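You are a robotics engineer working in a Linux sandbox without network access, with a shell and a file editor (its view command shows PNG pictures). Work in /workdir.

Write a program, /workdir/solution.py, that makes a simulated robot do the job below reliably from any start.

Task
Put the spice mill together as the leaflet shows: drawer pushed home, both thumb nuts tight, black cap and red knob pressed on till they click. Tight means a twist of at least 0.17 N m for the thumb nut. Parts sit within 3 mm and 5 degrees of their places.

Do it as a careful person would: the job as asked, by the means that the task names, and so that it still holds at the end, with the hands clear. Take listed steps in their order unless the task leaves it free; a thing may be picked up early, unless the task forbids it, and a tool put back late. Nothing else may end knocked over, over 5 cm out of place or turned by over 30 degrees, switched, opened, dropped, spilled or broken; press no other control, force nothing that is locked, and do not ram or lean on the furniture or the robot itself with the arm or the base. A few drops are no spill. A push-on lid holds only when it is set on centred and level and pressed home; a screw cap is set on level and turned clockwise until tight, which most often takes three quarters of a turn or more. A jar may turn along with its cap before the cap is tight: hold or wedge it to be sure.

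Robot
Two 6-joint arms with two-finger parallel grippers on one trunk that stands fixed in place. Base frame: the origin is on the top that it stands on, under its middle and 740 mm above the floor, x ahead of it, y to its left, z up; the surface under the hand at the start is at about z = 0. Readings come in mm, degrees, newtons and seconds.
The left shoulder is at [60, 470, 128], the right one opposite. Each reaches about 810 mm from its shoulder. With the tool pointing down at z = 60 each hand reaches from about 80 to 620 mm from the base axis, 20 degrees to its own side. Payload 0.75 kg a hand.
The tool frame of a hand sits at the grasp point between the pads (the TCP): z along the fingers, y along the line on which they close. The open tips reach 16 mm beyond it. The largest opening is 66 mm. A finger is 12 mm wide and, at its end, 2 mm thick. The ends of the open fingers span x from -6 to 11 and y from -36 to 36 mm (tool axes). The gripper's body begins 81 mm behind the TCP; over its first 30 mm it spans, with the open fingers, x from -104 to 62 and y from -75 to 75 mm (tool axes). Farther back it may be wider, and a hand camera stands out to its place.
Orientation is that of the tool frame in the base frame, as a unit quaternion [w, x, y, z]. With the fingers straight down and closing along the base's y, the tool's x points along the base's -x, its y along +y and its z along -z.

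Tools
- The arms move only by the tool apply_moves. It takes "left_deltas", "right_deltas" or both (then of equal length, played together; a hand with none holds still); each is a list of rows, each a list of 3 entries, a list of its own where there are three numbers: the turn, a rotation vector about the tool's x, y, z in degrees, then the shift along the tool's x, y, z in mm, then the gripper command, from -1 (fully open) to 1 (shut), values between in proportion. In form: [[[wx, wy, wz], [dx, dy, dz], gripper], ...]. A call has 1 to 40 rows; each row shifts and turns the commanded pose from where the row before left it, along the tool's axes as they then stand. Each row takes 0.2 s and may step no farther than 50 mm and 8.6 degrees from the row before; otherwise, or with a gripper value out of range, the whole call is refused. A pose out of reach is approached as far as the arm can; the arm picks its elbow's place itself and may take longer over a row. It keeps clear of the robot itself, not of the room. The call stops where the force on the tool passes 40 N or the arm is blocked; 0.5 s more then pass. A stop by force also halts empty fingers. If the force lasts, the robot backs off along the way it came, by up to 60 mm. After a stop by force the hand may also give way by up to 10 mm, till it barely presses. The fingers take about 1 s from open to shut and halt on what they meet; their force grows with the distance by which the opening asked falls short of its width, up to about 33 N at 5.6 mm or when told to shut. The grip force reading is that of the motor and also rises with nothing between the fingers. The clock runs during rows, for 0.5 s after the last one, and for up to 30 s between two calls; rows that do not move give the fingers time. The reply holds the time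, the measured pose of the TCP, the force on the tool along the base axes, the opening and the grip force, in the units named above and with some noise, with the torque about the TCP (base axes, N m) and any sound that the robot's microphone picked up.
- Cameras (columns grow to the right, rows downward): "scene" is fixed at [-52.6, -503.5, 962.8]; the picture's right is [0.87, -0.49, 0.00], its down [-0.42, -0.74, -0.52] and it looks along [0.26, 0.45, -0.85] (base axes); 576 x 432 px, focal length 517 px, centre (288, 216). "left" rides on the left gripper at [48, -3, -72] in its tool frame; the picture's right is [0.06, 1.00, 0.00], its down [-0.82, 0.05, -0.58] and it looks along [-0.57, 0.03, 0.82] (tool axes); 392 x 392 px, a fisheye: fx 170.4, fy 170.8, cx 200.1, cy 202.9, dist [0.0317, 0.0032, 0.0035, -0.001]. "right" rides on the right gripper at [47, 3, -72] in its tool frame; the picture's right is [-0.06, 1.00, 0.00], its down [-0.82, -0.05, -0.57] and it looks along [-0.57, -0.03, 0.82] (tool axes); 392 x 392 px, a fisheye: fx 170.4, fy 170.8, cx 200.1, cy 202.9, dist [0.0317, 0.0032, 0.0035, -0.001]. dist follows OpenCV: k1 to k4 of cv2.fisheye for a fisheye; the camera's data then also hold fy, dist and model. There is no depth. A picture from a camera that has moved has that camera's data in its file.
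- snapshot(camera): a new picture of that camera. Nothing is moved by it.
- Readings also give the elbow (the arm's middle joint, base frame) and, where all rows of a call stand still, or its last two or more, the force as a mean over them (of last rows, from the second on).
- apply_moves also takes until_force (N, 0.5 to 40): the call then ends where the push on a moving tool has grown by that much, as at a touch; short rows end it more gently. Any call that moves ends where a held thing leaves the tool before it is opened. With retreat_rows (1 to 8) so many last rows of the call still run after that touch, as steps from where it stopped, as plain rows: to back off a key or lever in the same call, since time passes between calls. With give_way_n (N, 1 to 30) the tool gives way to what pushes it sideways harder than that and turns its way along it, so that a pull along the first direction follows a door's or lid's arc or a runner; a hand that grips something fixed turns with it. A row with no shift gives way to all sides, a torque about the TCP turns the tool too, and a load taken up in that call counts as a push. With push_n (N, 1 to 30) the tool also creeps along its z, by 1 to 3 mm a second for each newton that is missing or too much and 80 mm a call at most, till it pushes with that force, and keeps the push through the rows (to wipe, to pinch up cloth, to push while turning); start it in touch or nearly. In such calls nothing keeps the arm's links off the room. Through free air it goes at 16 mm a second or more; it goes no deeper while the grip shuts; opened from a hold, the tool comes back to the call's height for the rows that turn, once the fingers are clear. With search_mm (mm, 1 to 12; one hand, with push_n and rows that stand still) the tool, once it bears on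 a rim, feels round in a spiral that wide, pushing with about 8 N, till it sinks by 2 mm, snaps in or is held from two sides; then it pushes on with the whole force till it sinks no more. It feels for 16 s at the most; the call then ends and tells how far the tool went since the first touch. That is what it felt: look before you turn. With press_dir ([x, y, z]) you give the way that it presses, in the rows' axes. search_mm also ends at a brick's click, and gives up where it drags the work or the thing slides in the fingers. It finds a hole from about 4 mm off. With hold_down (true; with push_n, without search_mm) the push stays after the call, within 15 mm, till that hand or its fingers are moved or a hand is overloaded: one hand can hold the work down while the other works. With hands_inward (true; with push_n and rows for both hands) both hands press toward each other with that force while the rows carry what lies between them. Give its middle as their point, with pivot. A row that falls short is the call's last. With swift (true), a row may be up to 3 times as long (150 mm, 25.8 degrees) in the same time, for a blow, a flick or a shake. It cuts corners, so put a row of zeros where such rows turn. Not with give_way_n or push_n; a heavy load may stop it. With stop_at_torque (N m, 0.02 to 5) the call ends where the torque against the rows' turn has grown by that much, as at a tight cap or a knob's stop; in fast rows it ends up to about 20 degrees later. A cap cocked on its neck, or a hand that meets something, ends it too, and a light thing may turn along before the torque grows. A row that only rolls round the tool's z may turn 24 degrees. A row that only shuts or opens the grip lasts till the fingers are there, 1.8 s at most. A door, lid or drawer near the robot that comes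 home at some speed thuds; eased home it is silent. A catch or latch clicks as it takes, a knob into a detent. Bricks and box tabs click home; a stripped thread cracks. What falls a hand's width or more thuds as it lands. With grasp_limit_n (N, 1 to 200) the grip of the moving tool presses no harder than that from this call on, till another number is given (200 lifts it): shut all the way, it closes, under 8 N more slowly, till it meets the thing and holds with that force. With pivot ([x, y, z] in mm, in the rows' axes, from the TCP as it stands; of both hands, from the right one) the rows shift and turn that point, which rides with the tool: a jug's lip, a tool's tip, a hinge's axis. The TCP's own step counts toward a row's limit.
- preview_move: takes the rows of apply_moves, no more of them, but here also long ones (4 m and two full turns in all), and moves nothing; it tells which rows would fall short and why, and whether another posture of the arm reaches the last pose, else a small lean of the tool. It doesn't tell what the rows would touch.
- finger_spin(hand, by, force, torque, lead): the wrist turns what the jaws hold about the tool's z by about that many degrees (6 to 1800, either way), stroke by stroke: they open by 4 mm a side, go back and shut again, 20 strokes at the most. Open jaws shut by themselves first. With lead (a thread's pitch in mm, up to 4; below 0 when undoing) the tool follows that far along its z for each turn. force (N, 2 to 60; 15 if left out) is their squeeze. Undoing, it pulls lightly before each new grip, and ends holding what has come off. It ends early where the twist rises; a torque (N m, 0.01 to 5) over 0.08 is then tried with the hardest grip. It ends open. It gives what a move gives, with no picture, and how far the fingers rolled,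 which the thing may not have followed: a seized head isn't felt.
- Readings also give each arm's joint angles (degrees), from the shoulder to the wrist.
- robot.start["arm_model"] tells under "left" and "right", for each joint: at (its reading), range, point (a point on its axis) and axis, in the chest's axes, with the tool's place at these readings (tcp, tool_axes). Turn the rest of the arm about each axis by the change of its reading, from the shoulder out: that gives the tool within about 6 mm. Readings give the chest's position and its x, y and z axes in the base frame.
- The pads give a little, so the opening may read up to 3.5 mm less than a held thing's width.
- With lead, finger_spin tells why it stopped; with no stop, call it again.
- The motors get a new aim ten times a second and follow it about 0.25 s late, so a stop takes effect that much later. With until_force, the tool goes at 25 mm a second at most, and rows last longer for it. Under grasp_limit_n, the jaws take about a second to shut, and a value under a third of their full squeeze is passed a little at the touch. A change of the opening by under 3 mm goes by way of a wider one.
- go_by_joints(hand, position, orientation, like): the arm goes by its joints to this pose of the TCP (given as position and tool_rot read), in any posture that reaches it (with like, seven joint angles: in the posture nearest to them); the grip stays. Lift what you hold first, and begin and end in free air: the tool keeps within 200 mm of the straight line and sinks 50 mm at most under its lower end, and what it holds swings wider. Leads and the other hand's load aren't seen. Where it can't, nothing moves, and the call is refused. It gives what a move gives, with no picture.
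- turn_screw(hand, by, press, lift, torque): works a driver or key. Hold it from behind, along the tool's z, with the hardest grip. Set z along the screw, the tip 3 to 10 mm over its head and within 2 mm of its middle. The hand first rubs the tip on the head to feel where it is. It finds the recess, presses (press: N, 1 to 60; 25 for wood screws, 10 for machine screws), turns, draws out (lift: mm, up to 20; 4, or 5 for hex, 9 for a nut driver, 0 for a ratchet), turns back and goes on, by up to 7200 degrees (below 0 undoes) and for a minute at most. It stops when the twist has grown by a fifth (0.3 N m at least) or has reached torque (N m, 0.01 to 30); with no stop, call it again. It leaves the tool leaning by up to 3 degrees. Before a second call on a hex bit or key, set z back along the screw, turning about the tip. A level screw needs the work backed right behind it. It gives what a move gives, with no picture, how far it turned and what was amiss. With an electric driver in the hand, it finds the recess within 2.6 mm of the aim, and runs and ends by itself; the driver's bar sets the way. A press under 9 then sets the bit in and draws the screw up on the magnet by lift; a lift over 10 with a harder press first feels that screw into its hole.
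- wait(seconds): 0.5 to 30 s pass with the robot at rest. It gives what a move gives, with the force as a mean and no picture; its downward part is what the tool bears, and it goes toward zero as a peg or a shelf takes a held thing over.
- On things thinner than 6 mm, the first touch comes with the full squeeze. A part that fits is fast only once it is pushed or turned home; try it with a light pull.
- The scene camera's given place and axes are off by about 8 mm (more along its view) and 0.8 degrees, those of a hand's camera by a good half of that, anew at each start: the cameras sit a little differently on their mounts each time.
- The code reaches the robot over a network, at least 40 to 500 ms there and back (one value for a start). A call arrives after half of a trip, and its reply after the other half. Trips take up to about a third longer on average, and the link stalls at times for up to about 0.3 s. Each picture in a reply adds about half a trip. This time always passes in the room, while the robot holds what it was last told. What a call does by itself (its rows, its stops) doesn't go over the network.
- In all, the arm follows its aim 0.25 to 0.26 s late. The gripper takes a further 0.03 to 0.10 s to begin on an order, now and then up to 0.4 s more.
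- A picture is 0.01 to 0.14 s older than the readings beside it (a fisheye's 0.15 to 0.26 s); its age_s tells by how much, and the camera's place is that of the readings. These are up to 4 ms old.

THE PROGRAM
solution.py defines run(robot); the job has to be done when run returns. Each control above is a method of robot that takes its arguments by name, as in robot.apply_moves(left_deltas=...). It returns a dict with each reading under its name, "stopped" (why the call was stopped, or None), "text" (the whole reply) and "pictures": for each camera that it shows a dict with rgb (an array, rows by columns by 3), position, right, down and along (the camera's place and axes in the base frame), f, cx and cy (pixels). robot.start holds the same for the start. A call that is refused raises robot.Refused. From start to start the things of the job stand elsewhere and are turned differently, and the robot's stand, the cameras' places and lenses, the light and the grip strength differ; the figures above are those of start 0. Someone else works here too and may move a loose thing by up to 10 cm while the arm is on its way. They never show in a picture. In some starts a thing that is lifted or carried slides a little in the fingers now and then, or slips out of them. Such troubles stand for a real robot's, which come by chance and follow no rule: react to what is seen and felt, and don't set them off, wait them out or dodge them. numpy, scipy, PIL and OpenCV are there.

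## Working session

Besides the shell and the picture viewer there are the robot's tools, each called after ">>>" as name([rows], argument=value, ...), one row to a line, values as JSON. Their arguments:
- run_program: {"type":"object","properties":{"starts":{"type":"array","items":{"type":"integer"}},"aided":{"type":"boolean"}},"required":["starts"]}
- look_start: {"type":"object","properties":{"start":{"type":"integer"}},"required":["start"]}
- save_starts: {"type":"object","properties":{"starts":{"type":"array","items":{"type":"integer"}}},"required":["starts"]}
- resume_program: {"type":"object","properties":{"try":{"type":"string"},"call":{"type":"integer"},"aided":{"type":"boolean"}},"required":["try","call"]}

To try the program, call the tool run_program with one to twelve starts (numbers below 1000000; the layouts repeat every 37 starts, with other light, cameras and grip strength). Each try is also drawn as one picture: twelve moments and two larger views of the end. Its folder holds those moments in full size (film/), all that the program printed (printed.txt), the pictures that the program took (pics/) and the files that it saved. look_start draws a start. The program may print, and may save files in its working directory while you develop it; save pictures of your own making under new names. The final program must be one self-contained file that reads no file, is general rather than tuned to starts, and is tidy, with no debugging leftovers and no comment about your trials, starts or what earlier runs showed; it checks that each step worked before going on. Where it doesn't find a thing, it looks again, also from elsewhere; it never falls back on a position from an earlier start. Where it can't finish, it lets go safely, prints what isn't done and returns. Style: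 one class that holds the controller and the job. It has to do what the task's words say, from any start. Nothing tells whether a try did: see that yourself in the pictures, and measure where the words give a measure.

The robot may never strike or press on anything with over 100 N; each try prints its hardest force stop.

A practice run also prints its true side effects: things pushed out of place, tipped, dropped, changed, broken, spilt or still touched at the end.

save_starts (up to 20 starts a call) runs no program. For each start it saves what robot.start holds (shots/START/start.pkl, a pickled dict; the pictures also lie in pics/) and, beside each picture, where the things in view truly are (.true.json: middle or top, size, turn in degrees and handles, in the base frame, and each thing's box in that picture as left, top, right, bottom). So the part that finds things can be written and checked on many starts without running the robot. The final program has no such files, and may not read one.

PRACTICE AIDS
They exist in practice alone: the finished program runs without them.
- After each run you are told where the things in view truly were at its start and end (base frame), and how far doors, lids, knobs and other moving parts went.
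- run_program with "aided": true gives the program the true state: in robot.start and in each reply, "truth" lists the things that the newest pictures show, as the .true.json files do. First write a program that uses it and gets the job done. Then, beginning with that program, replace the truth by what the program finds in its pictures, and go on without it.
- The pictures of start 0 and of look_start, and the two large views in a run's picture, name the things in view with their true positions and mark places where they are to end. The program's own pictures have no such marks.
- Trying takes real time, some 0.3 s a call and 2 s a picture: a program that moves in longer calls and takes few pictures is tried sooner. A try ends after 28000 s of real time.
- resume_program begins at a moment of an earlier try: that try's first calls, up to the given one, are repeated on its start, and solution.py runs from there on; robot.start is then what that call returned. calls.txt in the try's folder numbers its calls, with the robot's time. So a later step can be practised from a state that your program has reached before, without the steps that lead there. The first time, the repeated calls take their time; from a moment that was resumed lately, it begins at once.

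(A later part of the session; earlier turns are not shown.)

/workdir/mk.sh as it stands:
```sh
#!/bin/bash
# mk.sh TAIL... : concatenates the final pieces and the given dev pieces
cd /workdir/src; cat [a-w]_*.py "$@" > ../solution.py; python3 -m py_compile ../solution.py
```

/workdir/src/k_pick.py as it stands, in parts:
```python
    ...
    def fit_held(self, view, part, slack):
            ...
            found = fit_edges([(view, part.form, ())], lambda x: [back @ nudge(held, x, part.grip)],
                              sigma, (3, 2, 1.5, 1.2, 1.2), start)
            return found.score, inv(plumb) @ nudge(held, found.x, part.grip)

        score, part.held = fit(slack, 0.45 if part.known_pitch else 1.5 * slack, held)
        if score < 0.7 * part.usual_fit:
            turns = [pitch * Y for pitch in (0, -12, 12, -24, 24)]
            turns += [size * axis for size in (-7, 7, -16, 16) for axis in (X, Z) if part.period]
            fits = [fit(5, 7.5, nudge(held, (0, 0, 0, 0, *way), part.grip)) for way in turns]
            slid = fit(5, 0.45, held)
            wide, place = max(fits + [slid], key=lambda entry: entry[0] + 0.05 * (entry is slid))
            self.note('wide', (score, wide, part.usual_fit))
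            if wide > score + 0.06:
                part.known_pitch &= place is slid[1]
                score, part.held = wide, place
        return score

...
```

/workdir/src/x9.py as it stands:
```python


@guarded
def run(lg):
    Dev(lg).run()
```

```bash
cd /workdir && cat src/j_plan.py src/l_fit.py
```

```text
    # ------------------------------------------------------------ choosing a grasp

    def posture_costs(self, arm, tools, backs, width, but=(), room=0.2):
        """How awkward and how tight each pose of the tool is, with the way back from it."""
        costs, rows, joints = np.full(len(tools), np.inf), [], []
        for row in np.flatnonzero(tools[:, 2, 2] < -0.6):
            near = self.joints_for(arm, tools[row], 3.0)
            far = None if near is None else self.joints_for(arm, backs[row], 3.0)
            if far is not None and np.abs(far - near).max() < 60:
                rows.append(row)
                joints.append([near, (2 * near + far) / 3, far])
        if rows:
            q = np.array(joints)
            gaps = self.clearance(arm, q.reshape(-1, 6), width, but).reshape(-1, 3).min(1)
            awkward = (np.maximum(q[..., 2] - 135, 0) / 12 + np.maximum(q[..., 4] - 108, 0) / 8
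                       + np.maximum(25 - q[..., 4], 0) / 8 + np.maximum(48 - q[..., 2], 0) / 10
                       + np.maximum(np.abs(q[..., 5]) - 140, 0) / 20) ** 2
            tight = 0.5 * np.maximum(3.5 - gaps, 0) ** 2 + 0.05 * np.maximum(12 - gaps, 0)
            costs[rows] = np.where(gaps > room, awkward.max(1) + tight, np.inf)
        lean = np.degrees(np.arccos(np.clip(-tools[:, 2, 2], -1, 1)))
        return (costs + (lean / 25) ** 2 + arm.reluctance
                + self.whim * self.random.random(len(costs)))

    def grasps(self, part, place, leans):
        """Poses of the tool in the part's frame, raised where the tips would touch the floor."""
        tools = np.array([place @ pose(part.grip, part.frame @ hand_rotation(yaw, lean))
                          for lean in leans for yaw in part.yaws]) @ shift(-PAD_X, 0, -PAD_Z)
        half = opening_for(part) / 2
        tips = apply(tools, [(x, y, TIP) for x in (-1.1, 8.5)
                             for y in (-half - 6, -half, half, half + 6)])
        tools[:, 2, 3] += np.clip(2 - (tips[..., 2] - self.floor_at(tips)).min(1), part.rise, 5.5).round()
        return inv(place) @ tools

    def pick_costs(self, arm, part, place, grasps):
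        tools = place @ grasps
        kept, part.place = part.place, place
        costs = self.posture_costs(arm, tools, tools @ shift(z=-APPROACH), opening_for(part))
        part.place = kept
        end_on = (part.form is SPINDLE) * np.clip(grasps[:, 2, 0] - 0.1, 0, 0.3)
        return costs + (tools[:, 2, 1] / 0.25) ** 2 + 20 * end_on

    def put_costs(self, arm, part, goals, entries, grasps, room=0.2):
        """For each goal of the part and each grasp; entries are where the part comes from."""
        tools, backs = ((np.array(a)[:, None] @ grasps).reshape(-1, 4, 4) for a in (goals, entries))
        _, first, index = np.unique(np.round(tools.reshape(-1, 16) + 0.00123, 2), axis=0,
                                    return_index=True, return_inverse=True)
        costs = self.posture_costs(arm, tools[first], backs[first], part.width + 7, [part], room)
        return costs[index].reshape(len(goals), -1)

    def seat_goals(self, part):
        """The ways that the part may sit on the mill, and where each one is entered."""
        mill = self.fixtures['mill'].place
        if part.form is DRAWER:
            return ([mill @ part.seat @ shift(y=-DRAWER_LEFT_OUT)],
                    [mill @ part.seat @ shift(0, -DRAWER_ENTRY, 6)])
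        goals = [mill @ part.seat @ turn(Z * yaw) for yaw in range(0, 360, part.period or 15)]
        return goals, [goal @ shift(z=part.stops[0] + 20) for goal in goals]

    def best_move(self, part, goals, entries, later=None):
        """The cheapest arm, grasp and goal for taking the part to one of the goals;
        for goals on the table, later is what each one costs afterwards."""
        best, leans = Record(cost=np.inf), STEEP_LEANS if tilt_of(part.place) > 35 else LEANS
        grasps = self.grasps(part, part.place, leans)
        if later is not None:
            grasps = np.vstack([grasps, self.grasps(part, goals[0], leans)])
        for arm in self.arms:
            picks = self.pick_costs(arm, part, part.place, grasps)
            rows = np.flatnonzero(picks < picks.min() + 12)
            if len(rows):
                costs = self.put_costs(arm, part, goals, entries, grasps[rows]) + picks[rows]
                if later is not None:
                    costs = costs + later[:, None]
                goal, grasp = np.unravel_index(costs.argmin(), costs.shape)
                if costs.min() < best.cost:
                    best = Record(cost=costs.min(), arm=arm, grasp=grasps[rows[grasp]],
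                                  goal=goals[goal], final=False)
        return best

    def free_places(self, part, rotations, most):
        """Places on the table or the crank board where the part, so turned, has room."""
        form, mill = part.form, self.fixtures['mill'].place
        spots = GROUND[60:165:11, 70:305:11].reshape(-1, 3)
        spots = spots[(self.floor_at(spots) < 11) & ~self.off_limits(spots + 30 * X)]
        if part.form is not DRAWER and not self.part(DRAWER).seated:
            spots = spots[norm(spots - apply(mill, -150 * Y), axis=1) > 70 + form.reach]
        things = [thing for thing in list(self.fixtures.values()) + self.parts
                  if thing is not part and thing.place is not None]
        taken = cKDTree(np.vstack([apply(thing.place, thing.form.points) for thing in things])[:, :2])
        outline = np.stack(np.meshgrid(*np.linspace(form.low, form.high, 5).T), -1).reshape(-1, 3)
        floors = self.floor_at(spots)[:, None] * Z
        places = np.vstack([pose(spots + floors) @ self.resting(form, 0 * Z, rotation)
                            for rotation in rotations])
        room = taken.query(apply(places, outline)[..., :2], distance_upper_bound=30)[0].min(1)
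        worth = np.minimum(room, 30) + self.random.uniform(0, 12, len(room))
        return [places[k] for k in np.argsort(-worth) if room[k] > 12][:most]

    def fringe_costs(self, places):
        """Costs of places from which a part that tips or rolls would soon be out of reach."""
        spots = np.array(places)[:, :2, 3]
        inner = np.min([norm(spots - arm.shoulder[:2], axis=1) for arm in self.arms], axis=0)
        return (np.maximum(260 - inner, 0) + np.maximum(200 - spots[:, 0], 0)) / 12

    def relay_move(self, part):
        """The best move to a free place from which the part can be taken to its seat."""
        period = part.period or 30
        places = self.free_places(part, [rot(Z * yaw) for yaw in range(0, period, 30)],
                                  200 if period == 360 else 25)
        if not places:
            return Record(cost=np.inf)
        later, grasps = np.full(len(places), np.inf), self.grasps(part, places[0], LEANS)
        for arm in self.arms:
            seats = self.put_costs(arm, part, *self.seat_goals(part), grasps).min(0)
            rows = np.argsort(seats)[:min(40, np.isfinite(seats).sum())]
            if len(rows):
                later = np.minimum(later, [
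                    (self.pick_costs(arm, part, place, grasps[rows]) + seats[rows]).min()
                    for place in places])
        later += self.fringe_costs(places) / 4
        rows = np.argsort(later)[:100 if period == 360 else 12]
        goals = [places[row] @ turn(Z * yaw) for row in rows for yaw in range(0, 360, period)]
        move = self.best_move(part, goals, shift(z=40) @ np.array(goals),
                              2 * np.repeat(later[rows], 360 // period))
        move.cost = move.cost / 2 + 3
        return move

    def aside_move(self, arm, part, grasp):
        """The best move to a free place with this grasp, leaving the part as upright as can be.

        A part that will not stand is laid down with its top toward the shoulder.
        """
        repose = SPINDLE_LYING if part.form is SPINDLE else 0
        slants = ([rot(X * side) for side in (-45, -35, -25, 0, 25, 35, 45)] if abs(grasp[2, 1]) > 0.7
                  else [rot(Y * lean) for lean in range(-50, 51, 5)])
        rotations = np.array([hand_rotation(yaw, 0) @ slant @ grasp[:3, :3].T
                              for yaw in range(0, 360, 30) for slant in slants])
        odds = np.array([abs(tilt_of(rotation) - repose) for rotation in rotations])
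        for band in range(0, 40, 11):
            chosen = rotations[np.abs(odds - odds.min() - band - 5) < 5.5]
            goals = np.array(self.free_places(part, chosen, 700) if len(chosen) else [])
            if len(goals):
                tilts = np.array([tilt_of(goal) for goal in goals])
                outward = (goals[:, :2, 2] * unit(goals[:, :2, 3] - arm.shoulder[:2])).sum(1)
                costs = (self.put_costs(arm, part, goals, shift(z=40) @ goals, grasp[None])[:, 0]
                         + np.abs(tilts - repose) / 4 + 5 * (tilts > 25) * (1 + outward)
                         + self.fringe_costs(goals))
                if np.isfinite(costs.min()):
                    return Record(cost=costs.min(), arm=arm, grasp=grasp, goal=goals[costs.argmin()],
                                  final=False)
        return Record(cost=np.inf)

    def tumble_move(self, part):
        """A move that leaves a part more upright, or better placed, than it lies."""
        moves = [Record(cost=np.inf)]
        tilt = tilt_of(part.place[:3, :3] @ part.frame)
        for slant in range(45, -1, -9) if tilt > 45 else (0, 20, 40):
            grasps = self.grasps(part, part.place, (tilt - slant, slant - tilt))
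            for arm in self.arms:
                picks = self.pick_costs(arm, part, part.place, grasps)
                for row in np.argsort(picks)[:min(2, np.isfinite(picks).sum())]:
                    moves.append(self.aside_move(arm, part, grasps[row]))
                    moves[-1].cost += picks[row]
            if sum(move.cost < 60 for move in moves) > 2:
                break
        return min(moves, key=lambda move: move.cost)

    def plan(self, part):
        """The part's next move: to its seat, or to a place from which that goes better."""
        vars(part).update(part.usual_hold)
        move = self.best_move(part, *self.seat_goals(part))
        move.final = True
        if move.cost > 4.5 + self.whim and part.form is not SPINDLE:
            move = min(move, self.relay_move(part), key=lambda move: move.cost)
        for way in [part.usual_hold] + other_holds(part):
            if np.isinf(move.cost):
                vars(part).update(way)
                move = self.tumble_move(part)
        if np.isinf(move.cost):
            part.lost = True
            raise Trouble('no hand gets a hold of the %s' % part.name)
        self.note('plan', (move.cost, move.arm.name, move.final, np.degrees(np.arcsin(-move.grasp[2, 0]))))
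        return move

    def share_out_nuts(self):
        """Gives each thumb nut the stud that it gets to best."""
        nuts = [part for part in self.parts if part.form is NUT]
        costs = []
        for _ in range(2):
            nuts[0].seat, nuts[1].seat = nuts[1].seat, nuts[0].seat
            costs.append(sum(min(self.best_move(nut, *self.seat_goals(nut)).cost, 8) for nut in nuts))
        if costs[0] < costs[1]:
            nuts[0].seat, nuts[1].seat = nuts[1].seat, nuts[0].seat

    # ------------------------------------------------------------ fitting parts on

    def in_mill(self, arm, part):
        """The held part's place in the mill's frame."""
        return inv(self.fixtures['mill'].place) @ self.tool_at(arm) @ part.held

    def measure(self, arm, part, goal, slack=2.0):
        """Looks where the held part is; gives its pose against a goal in the mill's frame."""
        view = self.look(arm)
        if part.form is SPINDLE:
            a = self.fit_slide(view, part)
            if a < 0.045 and part.holder is not None:
                raise Trouble('the spindle has shifted in the fingers')
        else:
            a = self.fit_held(view, part, slack / 2)
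        b = self.fit_mill(view, slack)
        miss = inv(goal) @ self.in_mill(arm, part)
        self.note('measure', (a, b, miss[:3, 3], rotvec(miss)), part)
        return miss

    def align(self, arm, part, goal, within, onward=-Z, point=0 * Z):
        """Brings a point of the held part in line with a goal in the mill's frame, by eye."""
        mill = self.fixtures['mill']
        for _ in range(3):
            self.reach(arm, mill.place @ goal @ inv(part.held), mill.place[:3, :3] @ onward, 1.2,
                       apply(part.held, point))
            miss = self.measure(arm, part, goal)
            if norm(np.cross(apply(miss, point) - point, onward)) < within and norm(rotvec(miss)) < 1.8:
                return

    def press(self, arm, force, steps=(pose(),) * 2, **options):
        """Pushes straight down."""
        reply = self.send(arm, steps, push_n=force,
                          press_dir=(-self.tool_at(arm)[2, :3]).tolist(), **options)
        self.relax(arm)
        return reply

    def lower(self, arm, part, goal):
        """Lowers the held part onto its seat, and feels for the way where it catches."""
        mill, goal = self.fixtures['mill'], goal @ shift(z=part.rest)
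        for count in range(6):
            if count % 2:
                self.press(arm, 8, search_mm=3)
            else:
                self.go_on(arm, mill.place @ goal @ shift(z=-3) @ inv(part.held),
                           until_force=min(7 + 1.5 * norm(arm.force), 38))
            miss = self.measure(arm, part, goal)[:3, 3]
            if norm(miss[:2]) > 5 and not self.clicked and part.form is not KNOB:
                raise Trouble('the %s comes down beside its seat' % part.name)
            if miss[2] < 3 or self.clicked and part.clicks:
                return
        raise Trouble('the %s does not go down' % part.name)

    def bring(self, arm, part, goal):
        mill = self.fixtures['mill']
        if part.form is SPINDLE and part.holder is None:
            self.park(arm)
            a = self.fit_held(self.look(arm), part, 3.0)
            self.note('parked', a, part)
        self.travel(arm, mill.place @ goal @ shift(z=part.stops[0] + 14) @ inv(part.held))
        self.measure(arm, part, goal, 5)
        for stop in part.stops:
            self.align(arm, part, goal @ shift(z=stop + 3), 0.6 if part.width < 30 else 0.9)

    def fit_seated(self, view, part, goal, reach):
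        """Measures how a part sits near its goal on the mill; says whether it is seen there."""
        part.sits, part.seated = goal, True
        self.fit_mill(view, 3, part)
        mill, out = self.fixtures['mill'].place, way_out(part)
        back, item = inv(view.camera) @ mill, (view, part.form, self.covers(view.camera, [part]))
        found = max((fit_edges([item], lambda x: [back @ nudge(goal, x)],
                               np.r_[1 + 0.5 * reach * np.abs(out), 1.5, 1.5, 5], (2, 1.5, 1.2, 1.2),
                               np.r_[way * out, 0, 0, 0]) for way in range(0, reach + 1, 3)),
                    key=lambda fit: fit.score - 0.006 * min(abs(fit.x[:3] @ out), 6))
        part.sits = nudge(goal, found.x)
        self.move_mill(mill)
        self.note('inspect', (found.score, found.x), part)
        return found.score > {'spindle': 0.125, 'thumb nut': 0.2}.get(part.name, 0.15)

    def inspect(self, view, part, goal, most=np.inf, reach=6):
        """How far a part stands out of its seat; if it is not seen, or seems to stand out by
        more than most, it is also looked at from elsewhere."""
        top, seen = apply(self.fixtures['mill'].place @ goal, part.form.high * Z), []
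        for looks_left in (2, 1, 0):
            if self.fit_seated(view, part, goal, reach):
                seen.append((part.sits - part.seat)[:3, 3] @ way_out(part))
            if seen and (seen[-1] < most or len(seen) == 2 or not looks_left):
                return min(seen)
            if looks_left:
                view = self.peer(top, 60, view)
        part.seated, part.lost = False, True
        raise Trouble('the %s is not on the mill' % part.name)

    def leave(self, arm, part, goal, most=np.inf):
        """Lets go of a part on the mill and looks at it from above."""
        self.release(arm, part)
        part.sits, part.seated = goal, True
        self.lift(arm)
        return self.inspect(self.look(arm), part, goal, most)
```

```bash
cd /workdir && tail -n 22 runs/040_start16/notes.txt | cut -c1-160 | head -16; cat src/a_geom.py
```

```text
105 p44 233s drawer measure 0.40 0.42 [  0.26 -17.65  35.15] [ 0.25 -0.29 -0.29] held[ 4.2  0.1 10.5] ax[-10.   -0.1] true[   0.4 -127.    70. ] y-1 t2
108 p44 238s     reach [-0.08  0.82  0.08]
109 p45 238s drawer measure 0.39 0.52 [-1.   -0.93  0.21] [ 0.02 -0.03 -0.56] held[ 4.3  0.1 10.4] ax[-10.   -0.1] true[  -1.3 -111.1   35. ] y-1 t2
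111 p46 240s drawer measure 0.36 0.52 [ 0.7   0.32 -0.18] [ 0.17 -0.06 -0.06] held[ 4.4  0.1 10.3] ax[-10.1  -0.1] true[  0.8 -92.8  34. ] y0 t1
r way in turns]
                        ~~~~~^^^^^^^^^^^^^^^^^^^^^^^^^^^^^^^^^^^^^
  File "solution.py", line 64, in nudge
    return shift(*step[:3]) @ turn(step[3:], apply(frame, about)) @ frame
                              ~~~~^^^^^^^^^^^^^^^^^^^^^^^^^^^^^^^
  File "solution.py", line 47, in turn
    rotation = rot(vector)
  File "solution.py", line 28, in rot
    return cv2.Rodrigues(vector)[0]
           ~~~~~~~~~~~~~^^^^^^^^
cv2.error: OpenCV(4.12.0) /io/opencv/modules/calib3d/src/calibration_base.cpp:131: error: (-2:Unspecified error) in function 'void cv::Rodrigues(cv::InputArray,
> Input matrix must be 1x3 or 3x1 for a rotation vector, or 3x3 for a rotation matrix:
"""Puts the spice mill together in the order of its leaflet.

Lengths are in mm and angles in degrees; a pose is a 4 x 4 matrix. The parts are
found by fitting the edges of their models to the hand cameras' pictures.
"""
from contextlib import suppress
from types import SimpleNamespace as Record

import cv2
import numpy as np
from scipy.optimize import least_squares
from scipy.spatial import cKDTree
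from scipy.spatial.transform import Rotation

X, Y, Z = np.eye(3)
norm = np.linalg.norm


# ---------------------------------------------------------------- geometry

def unit(v):
    return v / np.maximum(norm(v, axis=-1, keepdims=True), 1e-9)


def rot(vector):
    vector = np.radians(np.asarray(vector, float))
    if vector.ndim == 1:
        return cv2.Rodrigues(vector)[0]
    return Rotation.from_rotvec(vector).as_matrix()


def rotvec(matrix):
    return np.degrees(Rotation.from_matrix(matrix[..., :3, :3]).as_rotvec())


def pose(position=(0, 0, 0), rotation=np.eye(3)):
    out = np.zeros(np.shape(position)[:-1] + (4, 4))
    out[..., :3, :3], out[..., :3, 3], out[..., 3, 3] = rotation, position, 1
    return out


def shift(x=0.0, y=0.0, z=0.0):
    return pose((x, y, z))


def turn(vector, about=(0, 0, 0)):
    rotation = rot(vector)
    return pose(about - rotation @ about, rotation)


def inv(frame):
    back = np.swapaxes(frame[..., :3, :3], -1, -2)
    return pose(-(back @ frame[..., :3, 3:])[..., 0], back)


def apply(frame, points):
    """Points of a frame in the outer frame; a stack of frames gives a stack of results."""
    origin = frame[:3, 3] if frame.ndim == 2 else frame[:, None, :3, 3]
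    return np.asarray(points, float) @ np.swapaxes(frame[..., :3, :3], -1, -2) + origin


def nudge(frame, step, about=(0, 0, 0)):
    """Shifts by step[:3] and turns by step[3:] round a point of the frame, in outer axes."""
    return shift(*step[:3]) @ turn(step[3:], apply(frame, about)) @ frame


def angle(a, b):
    return float(np.degrees(np.arccos(np.clip(unit(a) @ unit(b), -1, 1))))


def swing(a, b):
    """The shortest rotation vector that takes direction a to direction b."""
    return unit(np.cross(a, b)) * angle(a, b)


def heading(v):
    return float(np.degrees(np.arctan2(v[1], v[0])))


def wrap(degrees, period=360.0):
    return (degrees + period / 2) % period - period / 2


def hand_rotation(yaw, lean=0.0):
    """Fingers down; the hand camera looks toward yaw, and the fingers lean that way."""
    return rot(Z * yaw) @ rot(-Y * lean) @ np.diag([-1.0, 1.0, -1.0])


def between(a, b, share):
    return pose(a[:3, 3] + share * (b - a)[:3, 3],
                rot(share * rotvec(b[:3, :3] @ a[:3, :3].T)) @ a[:3, :3])


def tilt_of(frame):
    return angle(frame[:3, 2], Z)
```

```bash
cd /workdir && cat src/g_move.py
```

```text
# ---------------------------------------------------------------- the controller

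TAKE_UP = np.array([0.8, 1.2, 0.9, 0.7, 0.7, 0.6])
RUN_UP = 14.0
GROUND_STEP = 3.0
GROUND = np.stack(np.meshgrid(np.arange(-50, 620, GROUND_STEP), np.arange(-560, 570, GROUND_STEP),
                              [0.0], indexing='ij'), -1)[:, :, 0]
APPROACH = 45.0
LEANS = (0, 10, 20, 30, 40, -10, -20, -30)
STEEP_LEANS = LEANS + (45, 50, -40, -45, -50)
DRAWER_ENTRY, DRAWER_LEFT_OUT = 94.5, 49.0
DOWN_AND_IN = np.array([0, 0.6, -0.8])
NUT_GAP, NUT_DOWN = 32.0, 2.8
STROKE, THREAD_TURN = 120.0, 2160.0
ATTEMPTS = 8
BAND = 6
PARK = (290, 480, 270, 0, 0)
SURVEY = ((310, 430, 0, 0), (440, 420, 0, 0), (430, 260, -15, 5), (310, 250, -20, 0),
          (190, 270, -70, 0), (210, 80, -75, 10), (400, 110, 0, 10), (340, 130, -45, 30))


class Trouble(Exception):
    """A step did not work out; its message says why."""


class MillAssembler:
    """Drives both arms, keeps track of the things on the table and builds the mill."""

    def __init__(self, robot):
        self.robot = robot
        self.clicked = self.mill_lost = False
        self.whim = 0.0
        self.arms = [self.new_arm('left', 1), self.new_arm('right', -1)]
        self.fixtures = {'unsurveyed': Record(form=UNSURVEYED, place=pose())}
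        self.parts = part_list()
        self.views = []
        self.random = np.random.default_rng(0)

    def new_arm(self, name, side):
        start = self.robot.start
        arm = Record(name=name, side=side, shoulder=np.array([60.0, 470.0 * side, 128.0]),
                     mirror=np.array([-side, 1, 1, -side, 1, -side]), offsets=np.zeros(6),
                     base=pose(), grip=-1.0, holding=None, sense=np.ones(6), reluctance=0.0)
        self.read(arm, start)
        arm.aim = arm.q + self.sag(arm, arm.q)
        picture = start['pictures'][name]
        axes = Rotation.from_matrix(np.array([picture[k] for k in ('right', 'down', 'along')]).T)
        arm.mount = (inv(arm_chain(arm.shoulder, arm.q)[2])
                     @ pose(picture['position'], axes.as_matrix()))
        return arm

    def part(self, form):
        return next(part for part in self.parts if part.form is form)

    def free_arms(self):
        return [arm for arm in self.arms if arm.holding is None]

    # ------------------------------------------------------------ readings and kinematics

    def read(self, arm, reply):
        arm.q = np.delete(reply[arm.name + '_joint angles'], 2) * arm.mirror
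        w, x, y, z = reply[arm.name + '_tool_rot']
        tool = pose(reply[arm.name + '_position'], Rotation.from_quat([x, y, z, w]).as_matrix())
        q = solve_arm(arm.shoulder, tool)
        if q is not None and np.abs(q - arm.q).max() < 1:
            arm.q = (arm.q + q) / 2
        arm.width = reply[arm.name + '_width']
        arm.force = np.array(reply[arm.name + '_wrist_force'])
        arm.torque = np.array(reply[arm.name + '_wrist_torque'])
        self.clicked |= any(word in str(reply.get('heard')) for word in ('snap', 'click'))
        part = arm.holding
        if part is not None and arm.grip == 1 and arm.width < max(part.width - 8, 2):
            part.place, part.lost, part.holder = self.tool_at(arm) @ part.held, True, None
            arm.aim, arm.holding = arm.q, None
            raise Trouble('the %s slipped out of the fingers' % part.name)

    @staticmethod
    def sag(arm, q):
        """How far the joints' aims lie from the joints when they bear the arm's weight."""
        elbow, wrist, tool = arm_chain(np.zeros(3), q)
        elbow, wrist, tip = (np.hypot(p[..., 0], p[..., 1]) for p in (elbow, wrist, tool[..., 3]))
        weight = 0.6 * wrist + 0.4 * tip
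        return np.stack([0 * tip, 0.2 - 0.003 * weight, -0.15 - 0.0009 * (weight - elbow), 0 * tip,
                         -0.002 * (tip - wrist), 0 * tip], -1)

    @staticmethod
    def friction(sag):
        """How far an aim has to lead a joint before it slides; that grows with its load."""
        return np.array([0.16, 0.2, 0.12, 0.18, 0.2, 0.08]) + np.abs(sag) * (0, 0.5, 0.65, 0, 0, 0)

    @staticmethod
    def tool_at(arm, q=None):
        """Where the tool truly is, as far as the calibration knows."""
        return arm.base @ arm_chain(arm.shoulder, (arm.q if q is None else q) + arm.offsets)[2]

    @staticmethod
    def joints_for(arm, tool, spare=0.0):
        """Joint readings that put the tool there, or None; spare keeps off the limits."""
        q = solve_arm(arm.shoulder, inv(arm.base) @ tool)
        if q is None:
            return None
        q = q - arm.offsets
        return q if np.all((q > JOINT_LOW + spare) & (q < JOINT_HIGH - spare)) else None

    # ------------------------------------------------------------ keeping clear

    def obstacles(self, arm, but=()):
        things = list(self.fixtures.values()) + self.parts
        found = [(thing.form, thing.place) for thing in things
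                 if thing.place is not None and not any(thing is other for other in but)]
        return found + [(POLE, pose()), (ARM_BASE, shift(*arm.shoulder[:2]))]

    def clearance(self, arm, q, width, but=(), load=None):
        """For each row of joints, the least gap between the arm with its load and the room."""
        elbow, wrist, tool = arm_chain(arm.shoulder, q + arm.offsets)
        balls = hand_balls(width)
        if load is not None:
            balls = np.vstack([balls, np.c_[load, np.zeros(len(load))]])
        forearm = np.stack([wrist + (elbow - wrist) * k for k in (0.2, 0.4, 0.6)], 1)
        centres = apply(arm.base, np.concatenate([apply(tool, balls[:, :3]), forearm], 1))
        radii = np.r_[balls[:, 3], 40, 40, 40]
        gaps = np.minimum(centres[..., 2] - radii, 40)
        for form, place in self.obstacles(arm, but):
            near = norm(centres - apply(place, form.middle), axis=-1) - radii < form.reach + 40
            if near.any():
                gap = -depth_in_shape(form, apply(inv(place), centres[near]))
                gaps[near] = np.minimum(gaps[near], gap - radii[np.nonzero(near)[1]])
        return gaps.min(1)

    def route(self, arm, goal):
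        """Joint waypoints to the goal that keep well clear of everything, or None."""
        part = arm.holding
        load = None if part is None else apply(part.held, part.form.points[::4])
        ends = np.array([arm.q, goal])
        end_tips = self.tool_at(arm, ends)[:, :3, 3]
        end_gaps = self.clearance(arm, ends, arm.width, [part], load)

        def clear(way, room):
            path = self.in_steps(way, 2.0)
            tips = self.tool_at(arm, path)[:, None, :3, 3]
            away = norm((tips - end_tips) * (1, 1, 0.2), axis=2)
            need = end_gaps - 33 / room + room / 110 * away
            gaps = self.clearance(arm, path, arm.width, [part], load)
            return np.all(gaps >= np.minimum(need.min(1), room))

        for room in (22, 9):
            if clear(ends, room):
                return [goal]
            outs, ins = ([way for way in self.ways_out(arm, q) if clear(way, room)] for q in ends)
            ways = [out + back[::-1] for out in outs for back in ins]
            ways.sort(key=lambda way: norm(np.diff(way, axis=0)[:, :3], axis=1).sum())
            for way in ways[:250] + ways[250::1 + len(ways) // 250]:
                if clear(way, room):
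                    return way[1:]
        return None

    def ways_out(self, arm, q):
        """Ways up and aside from a posture, as joint waypoints."""
        tool = self.tool_at(arm, q)
        out = (tool[:3, 3] - arm.shoulder) * (1, 1, 0)
        inward = 360 * unit(out) - out
        offsets = [pull * inward + rise * Z for pull in (0, 0.4, 0.9) for rise in (40, 90, 150, 220)]
        offsets += [rot(Z * yaw) @ way for yaw in range(0, 360, 45)
                    for way in ((70, 0, 5), (70, 0, 60), (110, 0, 170))]
        yield [q]
        for offset in offsets:
            way = [self.joints_for(arm, shift(*offset * k) @ tool) for k in (0.25, 0.6, 1)]
            if not any(point is None for point in way):
                yield [q] + way
        for first in (q, self.joints_for(arm, tool @ shift(z=-35))):
            for lift in (10, 20, 35) if first is not None else ():
                yield [q, first, first - lift * np.eye(6)[1]]

    @staticmethod
    def in_steps(way, most):
        legs = [np.linspace(a, b, 2 + int(np.abs(b - a).max() / most))[1:]
                for a, b in zip(way, way[1:])]
        return np.vstack([way[0]] + legs)

    # ------------------------------------------------------------ moving

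    def send(self, arm, steps, **options):
        """Plays steps of the commanded pose; a number among them sets the fingers' opening."""
        rows = []
        for step in steps:
            if np.isscalar(step):
                arm.grip, step = float(np.clip(1 - step / 33, -1, 1)), pose()
            rows.append([rotvec(step).tolist(), step[:3, 3].tolist(), arm.grip])
        for first in range(0, len(rows), 40):
            reply = self.robot.apply_moves(**{arm.name + '_deltas': rows[first:first + 40]},
                                           **options)
            self.read(arm, reply)
            if reply['stopped']:
                break
        return reply

    def steps_along(self, arm, way, stride):
        """Steps that take the joints along these waypoints, aiming ahead of their friction."""
        path = self.in_steps(way, 1.0)
        sags = self.sag(arm, path)
        lag, aims = arm.aim - path[0] - sags[0], [arm.aim]
        for q, move, sag in zip(path[1:], np.diff(path, axis=0), sags[1:]):
            taken_up = np.sign(move) * np.maximum(self.friction(sag), np.sign(move) * lag)
            lag = lag + (taken_up - lag) * np.minimum(1, np.abs(move) / 0.08)
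            aims.append(q + sag + lag)
        aims = self.in_steps(aims, 0.5)
        poses = arm_chain(arm.shoulder, aims)[2]
        steps = inv(poses[:-1]) @ poses[1:]
        cost = np.cumsum(np.r_[0, np.maximum(norm(steps[:, :3, 3], axis=1) / stride,
                                             norm(rotvec(steps), axis=1) / 8.0) + 1e-9])
        marks = np.linspace(0, cost[-1], int(np.ceil(cost[-1])) + 1)
        poses = arm_chain(arm.shoulder, np.array([np.interp(marks, cost, a) for a in aims.T]).T)[2]
        arm.aim = aims[-1]
        return list(inv(poses[:-1]) @ poses[1:])

    def follow(self, arm, way, stride, **options):
        """Goes along joint waypoints; a joint that slid then has its aim one friction ahead."""
        way = [arm.q] + list(way)
        path = self.in_steps(way, 1.0)
        reply = self.send(arm, self.steps_along(arm, way, stride) + [pose()], **options)
        sag, before = self.sag(arm, arm.q), path[max(0, len(path) - 8)]
        friction, sense = self.friction(sag), np.sign(path[-1] - before)
        lead = np.where((arm.q - before) * sense > 0.12, sense * friction,
                        np.clip(arm.aim - arm.q - sag, -friction, friction))
        arm.aim = arm.q if reply['stopped'] else arm.q + sag + lead
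        return reply

    def relax(self, arm):
        """Puts the aim where it just bears the arm's weight, so that nothing springs back."""
        arm.aim = arm.q + self.sag(arm, arm.q)
        tool = arm_chain(arm.shoulder, arm.aim)[2]
        x, y, z, w = Rotation.from_matrix(tool[:3, :3]).as_quat().tolist()
        with suppress(self.robot.Refused):
            self.read(arm, self.robot.go_by_joints(
                hand=arm.name, position=tool[:3, 3].tolist(), orientation=[w, x, y, z],
                like=np.insert(arm.aim * arm.mirror, 2, 0).tolist()))

    def travel(self, arm, tool):
        goal = self.joints_for(arm, tool)
        way = None if goal is None else self.route(arm, goal)
        if way is None:
            raise Trouble('no clear way for the %s hand' % arm.name)
        if self.follow(arm, way, 44 if arm.holding is None else 28)['stopped']:
            raise Trouble('the %s hand met something on its way' % arm.name)

    def line_to(self, arm, tool):
        here = self.tool_at(arm)
        count = 1 + int(norm((tool - here)[:3, 3]) / 8 + norm(rotvec(inv(here) @ tool)) / 4)
        way = [self.joints_for(arm, between(here, tool, (k + 1) / count)) for k in range(count)]
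        if any(q is None for q in way):
            raise Trouble('the %s hand cannot reach there' % arm.name)
        return way

    def glide(self, arm, tool, stride=20.0, **options):
        return self.follow(arm, self.line_to(arm, tool), stride, **options)

    def reach(self, arm, tool, onward, within=0.7, point=(0, 0, 10)):
        """Comes to a pose with every joint turning the way it will when the hand goes onward.

        That takes up the joints' friction and play alike each time.
        """
        way = self.line_to(arm, shift(*-RUN_UP * onward) @ tool)
        goal = self.line_to(arm, tool)[-1]
        run = goal - way[-1]
        arm.sense = np.where(np.abs(run) > 0.25, np.sign(run), arm.sense)
        way[-1] = goal - arm.sense * np.maximum(np.abs(run), TAKE_UP)
        for tries_left in (2, 1, 0):
            if self.follow(arm, way, 25)['stopped']:
                raise Trouble('the %s hand met something' % arm.name)
            way = way[-1:]
            if tries_left and np.any((goal - arm.q) * arm.sense < 0.25 * TAKE_UP):
                continue
            self.follow(arm, [0.45 * arm.q + 0.55 * goal], 8)
            self.go_on(arm, tool, 8)
            miss = apply(self.tool_at(arm), point) - apply(tool, point)
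            self.note('   reach', miss)
            if norm(miss - 0.7 * (miss @ onward) * onward) < within:
                break

    def go_on(self, arm, tool, stride=5.0, **options):
        """Goes on from where reach ended, without turning a joint back by a little."""
        way = np.array(self.line_to(arm, tool))
        back = (way[-1] - arm.q) * arm.sense
        held = (back < 0) & (back > -0.15)
        way[:, held] = arm.q[held]
        return self.follow(arm, way, stride, **options)

    def close_in(self, arm, tool):
        """Brings the open fingers the last bit of their way, and lets the arm rest there."""
        for _ in range(3):
            self.go_on(arm, tool)
            short = (inv(self.tool_at(arm)) @ tool)[:3, 3]
            self.note('close_in', short)
            if not 1.5 < short[2] < 8:
                break
        if short[2] > 3.5:
            raise Trouble('the fingers came down on something')
        self.relax(arm)

    def lift(self, arm, height=30):
        """Takes the hand straight up, else back along the fingers, else up from the shoulder."""
        way, here = [arm.q - height / 6 * np.eye(6)[1]], self.tool_at(arm)
        for tool in (here @ shift(z=-height), shift(z=height) @ here):
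            with suppress(Trouble):
                way = self.line_to(arm, tool)
        self.follow(arm, way, 10)

    def stand(self, arm, x, y, z, yaw, lean):
        """Goes to a pose that is given for the left hand, mirrored for the right one."""
        self.travel(arm, pose((x, y * arm.side, z), hand_rotation(yaw * arm.side, lean)))

    def park(self, arm):
        x, y, z = PARK[:3]
        if norm(self.tool_at(arm)[:3, 3] - (x, y * arm.side, z)) > 40:
            self.stand(arm, *PARK)

    def take_turn(self, arm):
        """Gets the other arm out of this one's way."""
        self.park(self.arms[arm is self.arms[0]])

    def set_opening(self, arm, width, **options):
        if abs(arm.grip - 1 + width / 33) > 0.01 or options:
            self.send(arm, [width], **options)

    def look(self, arm):
        """A view from the hand's camera, with the fingers masked."""
        view = prepare(self.robot.snapshot(camera=arm.name)['pictures'][arm.name])
        view.arm, view.q, view.width, view.sightings = arm, arm.q, arm.width, {}
        view.camera = self.tool_at(arm) @ arm.mount
        mask_fingers(view, arm.mount, arm.width)
        return view
```

```bash
cd /workdir && sed -i 's/nudge(held, (0, 0, 0, 0, \*way), part.grip)/nudge(held, (0, 0, 0, *way), part.grip)/' src/k_pick.py && grep -n '\*way' src/k_pick.py && ./mk.sh x_log.py x9.py && cat src/i_find.py
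```

```text
44:            fits = [fit(5, 7.5, nudge(held, (0, 0, 0, *way), part.grip)) for way in turns]

    # ------------------------------------------------------------ finding the parts

    def floor_at(self, points):
        """The height of what lies next under the points: the table, a board or a step of the mill."""
        mill, bridge = self.fixtures['mill'], self.part(BRIDGE)
        slabs = [(self.fixtures['works board'], 0), (self.fixtures['crank board'], 0), (mill, 0),
                 (mill, 1)] + [(bridge, 0)] * bridge.seated
        floor = np.zeros(np.shape(points)[:-1])
        for thing, number in slabs:
            slab, (x, y, z) = thing.form.solids[number], np.moveaxis(apply(inv(thing.place), points), -1, 0)
            over = ((slab.low[0] < x) & (x < slab.high[0]) & (slab.low[1] < y) & (y < slab.high[1])
                    & (z > slab.high[2] - 30))
            floor = np.where(over, slab.high[2] + (thing is bridge) * bridge.seat[2, 3], floor)
        return floor

    def off_limits(self, points):
        """Which points lie in or behind the leaflet, or among the things of other work."""
        inside = apply(inv(self.fixtures['leaflet'].place), points)
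        return ((inside[..., 1] > -10) & (np.abs(inside[..., 0]) < LEAFLET.high[0] + 10)
                | (points[..., 1] > self.fixtures['other work'].place[1, 3] + OTHER_WORK.low[1] - 5))

    def behind_mill(self, points, camera):
        mill = inv(self.fixtures['mill'].place)
        inside = apply(mill, points)
        return hidden_by(MILL_BULK, inside, (mill @ camera)[:3, 3]) & (inside[:, 2] < 80)

    def spots(self, views, height):
        """Points over the floor below a height round which the edges run in many directions."""
        points = GROUND + (self.floor_at(GROUND + height * Z) + 12)[..., None] * Z
        total, weights = 0.0, 1e-9
        for view in views:
            strength = view.tensor[..., 2] / (view.tensor[..., 2] + 4.0) * view.free
            busy = cv2.GaussianBlur(strength, (0, 0), 3.5) - norm(edge_field(view, 3.5), axis=2)
            inside = apply(inv(view.camera), points).astype(np.float32)
            pixels, distance = project(view.lens, inside), norm(inside, axis=-1)
            weight = sample(view.free, pixels) * (200 / distance) ** 6 * (distance < 420)
            weight[weight > 0] *= ~self.behind_mill(points[weight > 0], view.camera)
            total, weights = total + sample(busy, pixels) * weight, weights + weight
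        busy = cv2.GaussianBlur(total / weights, (0, 0), 1.2)
        busy[self.off_limits(points)] = 0
        for foot, radius in [((0, 0), 70)] + [(arm.shoulder[:2], 115) for arm in self.arms]:
            busy[norm(points[..., :2] - foot, axis=-1) < radius] = 0
        peaks = (busy == cv2.dilate(busy, np.ones((7, 7)))) & (busy > 0.25)
        bonus = np.minimum(0.6 * busy[peaks] - 0.33, 0)
        return sorted(zip(points[peaks], bonus), key=lambda spot: -spot[1])

    def resting(self, form, point, rotation):
        """The shape with this rotation, set down with its middle over the point."""
        place = pose(point, rotation) @ shift(*-form.middle)
        return shift(z=self.floor_at(point) - apply(place, form.points)[:, 2].min()) @ place

    def unsunk(self, form, place, view, slack):
        """The place, drawn toward the camera where it lies deeper than slack in the floor."""
        points = apply(place, form.points)
        depth = self.floor_at(points).min() - points[:, 2].min() - slack
        sight = view.camera[:3, 3] - apply(place, form.middle)
        return shift(*sight / max(sight[2], 40) * max(depth, 0)) @ place

    def stances(self, part, point, tilts):
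        """The ways in which a part may stand or lie round a point."""
        step, period = 12 if part.form.reach > 45 else 18, part.period or 1
        return [self.resting(part.form, point, rot(Z * yaw) @ rot(Y * tilt) @ rot(Z * roll))
                for tilt in tilts for roll in range(0, period if tilt % 180 else 1, 90)
                for yaw in range(0, 360 if tilt % 180 else period, step)]

    def merit(self, views, part, score, place):
        """A fit's score, less what its colour and its whereabouts speak against it."""
        points = apply(place, part.form.points)
        height = (points[:, 2] - self.floor_at(points)).min()
        tone = np.median(self.tones(views, apply(place, part.form.core), 4), axis=0)
        slack = norm(views[-1].camera[:3, 3] - points[0]) / 30 + 9 * (part.holder is not None)
        return (score - 0.015 * min(off_colour(part, tone), 25)
                + UPSIDE_DOWN_BONUS.get(part.name, 0) * (tilt_of(place) > 150 and score > 0.25)
                - 0.3 * self.off_limits(points).any() - 0.008 * max(abs(height) - slack, 0))

    def polish(self, views, part, place):
        """Fits a rough place of a part to pictures, each of which may be a little off."""
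        form, count = part.form, len(views)
        place, _ = self.home_in(views, form, place, np.array([2, 2, 2, 8, 8, 6]), 1.6, 300)
        backs = [inv(view.camera) for view in views]

        def layout(x):
            slips = [(0, 0)] + list(x[6:].reshape(-1, 2))
            return [shift(*slip) @ back @ nudge(place, x[:6], form.middle)
                    for slip, back in zip(slips, backs)]

        items = [(view, form, self.covers(view.camera)) for view in views]
        x = fit_edges(items, layout, (4, 4, 2, 8, 8, 8) + (2, 2) * (count - 1),
                      (2.5, 2, 1.5, 1.2)).x
        score = np.mean([evidence(view, form, seen, covers)
                         for (view, _, covers), seen in zip(items, layout(x))])
        place = nudge(place, x[:6], form.middle)
        return self.merit(views, part, score, place), place

    def is_taken(self, point, part):
        """Whether another part is known to have its middle at about this point."""
        return any(norm(apply(other.place, other.form.middle) - point) < 12
                   for other in self.parts if other is not part and other.place is not None)

    def unexplained(self, view, part):
        """A copy of a view in which the edges of the other known things are masked."""
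        taken = np.zeros(view.free.shape, np.uint8)
        for thing in list(self.fixtures.values()) + self.parts:
            if thing is not part and thing.place is not None and thing.form is not OTHER_WORK:
                place = inv(view.camera) @ thing.place
                points, along = visible_edges(view, thing.form, place,
                                              self.covers(view.camera, [thing]))
                ends = points[:, None] + thing.form.spacing / 2 * along[:, None] * [[-1], [1]]
                cv2.polylines(taken, project(view.lens, apply(place, ends)).round().astype(np.int32),
                              False, 1, BAND)
        return Record(**{**vars(view), 'free': view.free * (taken == 0), 'fields': {}})

    def search(self, part, views, spots, tilts):
        """Places near the spots that look like the part, the best first."""
        form, rough = part.form, []
        patch = np.stack(np.meshgrid(*[np.arange(-12, 13, 4)] * 2, [0]), -1).reshape(-1, 3)
        for spot, bonus in spots:
            near = self.nearest_views([view for view in views
                                       if not self.behind_mill([spot], view.camera)[0]], spot, 3)
            if (near and not self.is_taken(spot, part)
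                    and off_colour(part, self.tones(near, spot + patch, 4)).min() < 4 + 5 * (form is SPINDLE)):
                found = self.scan(near[:2], form, self.stances(part, spot, tilts),
                                  *((form.reach // 4 * 4 - 4, 4) if form.reach > 40 else (21, 3)))
                rough += [(self.merit(near, part, score, place) + bonus - 0.05 * rank, bonus, place, near)
                          for rank, (score, place) in enumerate(found[:3])]
        rough.sort(key=lambda lead: -lead[0])
        leads = []
        for _, bonus, place, near in rough[:14]:
            merit, place = self.polish(near, part, place)
            middle = apply(place, form.middle)
            if merit + bonus > -0.05 and not self.is_taken(middle, part):
                misses = sum(norm((middle - blank)[:2]) < 30 for blank in part.blanks)
                leads.append((merit + bonus - 0.1 * misses, middle, place))
        leads.sort(key=lambda lead: -lead[0])
        return [place for k, (_, middle, place) in enumerate(leads)
                if all(norm(middle - other[1]) > 25 for other in leads[:k])]

    def peer(self, point, distance, besides=None):
        """A view of a point from a hand that hovers over it; besides is a view to differ from."""
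        tools = np.array([pose(point, hand_rotation(yaw, lean)) @ shift(z=-distance - more)
                          for more in (0, 35, 80) for lean in (0, 25) for yaw in range(0, 360, 30)])
        options = []
        for arm in self.free_arms():
            costs = self.posture_costs(arm, tools, tools @ shift(z=-15), 66, room=15)
            for tool, cost in zip(tools, costs):
                eye = (tool @ arm.mount)[:3, 3]
                if np.isfinite(cost):
                    cost += 30 * self.behind_mill([point], tool @ arm.mount)[0]
                    cost += norm(eye - point) / 40 + norm(self.joints_for(arm, tool) - arm.q) / 150
                    if besides is not None:
                        cost += 9 * (arm is not besides.arm) - norm(eye - besides.camera[:3, 3]) / 35
                    options.append((cost, arm, tool))
        if not options:
            raise Trouble('no hand can look there')
        _, arm, tool = min(options, key=lambda option: option[0])
        self.take_turn(arm)
        self.set_opening(arm, 66)
        self.travel(arm, tool)
        return self.look(arm)

    def recognise(self, part, views, lead, reach):
        """How the part lies near a lead, judged from close views; with the merit."""
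        form, point = part.form, apply(lead, part.form.middle)
        fits = [self.polish(views, part, lead)]
        for tilt in range(0, 181, 30):
            if tilt == 0 or part.lost or not part.period or max(fit[0] for fit in fits) < 0.2:
                found = self.scan(views, form, self.stances(part, point, [tilt]), reach, 3)
                fits += [self.polish(views, part, place) for _, place in found[:2]]
        for flip in part.flips + part.flips[:-1]:
            fits.append(self.polish(views, part, max(fits, key=lambda fit: fit[0])[1] @ flip))
        merit, place = max(fits, key=lambda fit: fit[0])
        if (form is SPACER or form is BRIDGE) and tilt_of(place) > 90:
            place = place @ turn(180 * X, form.middle)
        return merit, place

    def confirm(self, part, lead):
        """Looks at a lead from two sides; if the part is there, notes how it lies."""
        part.place, form = lead, part.form
        above = apply(lead, form.points)[:, 2].max() - apply(lead, form.middle)[2]
        views = [self.peer(apply(lead, form.middle), above + 58)]
        merit, place = self.recognise(part, views, lead, 18)
        self.note('first', merit, part, place)
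        if merit > 0.06:
            views.append(self.peer(apply(place, form.middle), above + 30, views[0]))
            merit, place = self.recognise(part, views, place, 6)
            self.note('second', merit, part, place)
            place = self.unsunk(form, place, views[1], 1.5)
        found = (merit > (0.1 if form is SPINDLE else 0.17)
                 and not self.is_taken(apply(place, form.middle), part))
        if found and form is SPINDLE and part.holder is not None and tilt_of(place) < 10:
            upright = self.fixtures['works board'].place @ part.holder
            if norm(apply(upright, part.grip) - apply(place, part.grip)) < 20:
                place = upright
        part.place, part.lost = place if found else None, not found
        part.blanks = [] if found else part.blanks + [apply(lead, form.middle)]
        return found

    def leads_in(self, views, part, most, tilts=(0, 90, 180)):
        """Places that look like the part: first those that other things do not explain."""
        spots = self.spots(views, 150)
        yield from self.search(part, [self.unexplained(view, part) for view in views], spots, tilts)[:most]
        yield from self.search(part, views, spots, tilts)[:most - 1]

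    def locate(self, part, leads):
        """Finds the part: at one of the leads, else round about, else anywhere on the table."""
        if any(self.confirm(part, lead) for lead in leads[:3]):
            return
        if leads:
            point = apply(leads[0], part.form.middle) * (1, 1, 0)
            views = [self.peer(point, 170)]
            views.append(self.peer(point, 170, views[0]))
            if any(self.confirm(part, lead) for lead in self.leads_in(views, part, 2)):
                return
        height = 200 + 30 * self.part(SPINDLE).seated
        views = [view for arm in self.free_arms() for view in self.look_around(arm, height)]
        if not any(self.confirm(part, lead) for lead in self.leads_in(views, part, 3)):
            raise Trouble('the %s is nowhere to be seen' % part.name)

    def look_for(self, part):
        """Finds a part that has been let go or moved, beginning where it was last."""
        leads = []
        if part.place is not None:
            leads = [self.resting(part.form, apply(part.place, part.form.middle), part.place[:3, :3])]
        self.locate(part, leads)

    def find_parts(self):
        """Picks the parts out of the survey, the large ones first, and looks at each closely."""
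        spots, leads = self.spots(self.views, 0), []
        for part in sorted(self.parts, key=lambda part: (part.holder is None, -part.form.reach)):
            if part.holder is None:
                found = self.search(part, self.views, spots, (0,) if part.period else (0, 80))
            else:
                found = [self.fixtures['works board'].place @ part.holder]
            part.place = found[0] if found else None
            leads.append((part, found))
        leads.sort(key=lambda entry: -entry[1][0][1, 3] if entry[1] else np.inf)
        for part, found in leads:
            self.locate(part, found)

    def find_mill(self):
        """Finds the mill again after it has been moved."""
        mill = self.fixtures['mill']
        arm = max(self.free_arms(), key=lambda arm: arm.side * mill.place[1, 3])
        views = self.nearest_views(self.look_around(arm, 240), apply(mill.place, 40 * Z), 4)
        start = pose(mill.place[:3, 3] * (1, 1, 0), rot(Z * heading(mill.place[:3, 0])))
        places = [start @ turn(Z * yaw) for yaw in range(-32, 33, 8)]
        found = [self.home_in(views, MILL, place, np.array([3, 3, 0, 0, 0, 3]), 2.0, 200)
                 for _, place in self.scan(views, MILL, places, 115, 5)[:4]]
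        self.move_mill(max(found, key=lambda entry: entry[1])[0])
        self.fit_mill(self.peer(apply(mill.place, 155 * Z), 75), 8)
        self.mill_lost = False
```

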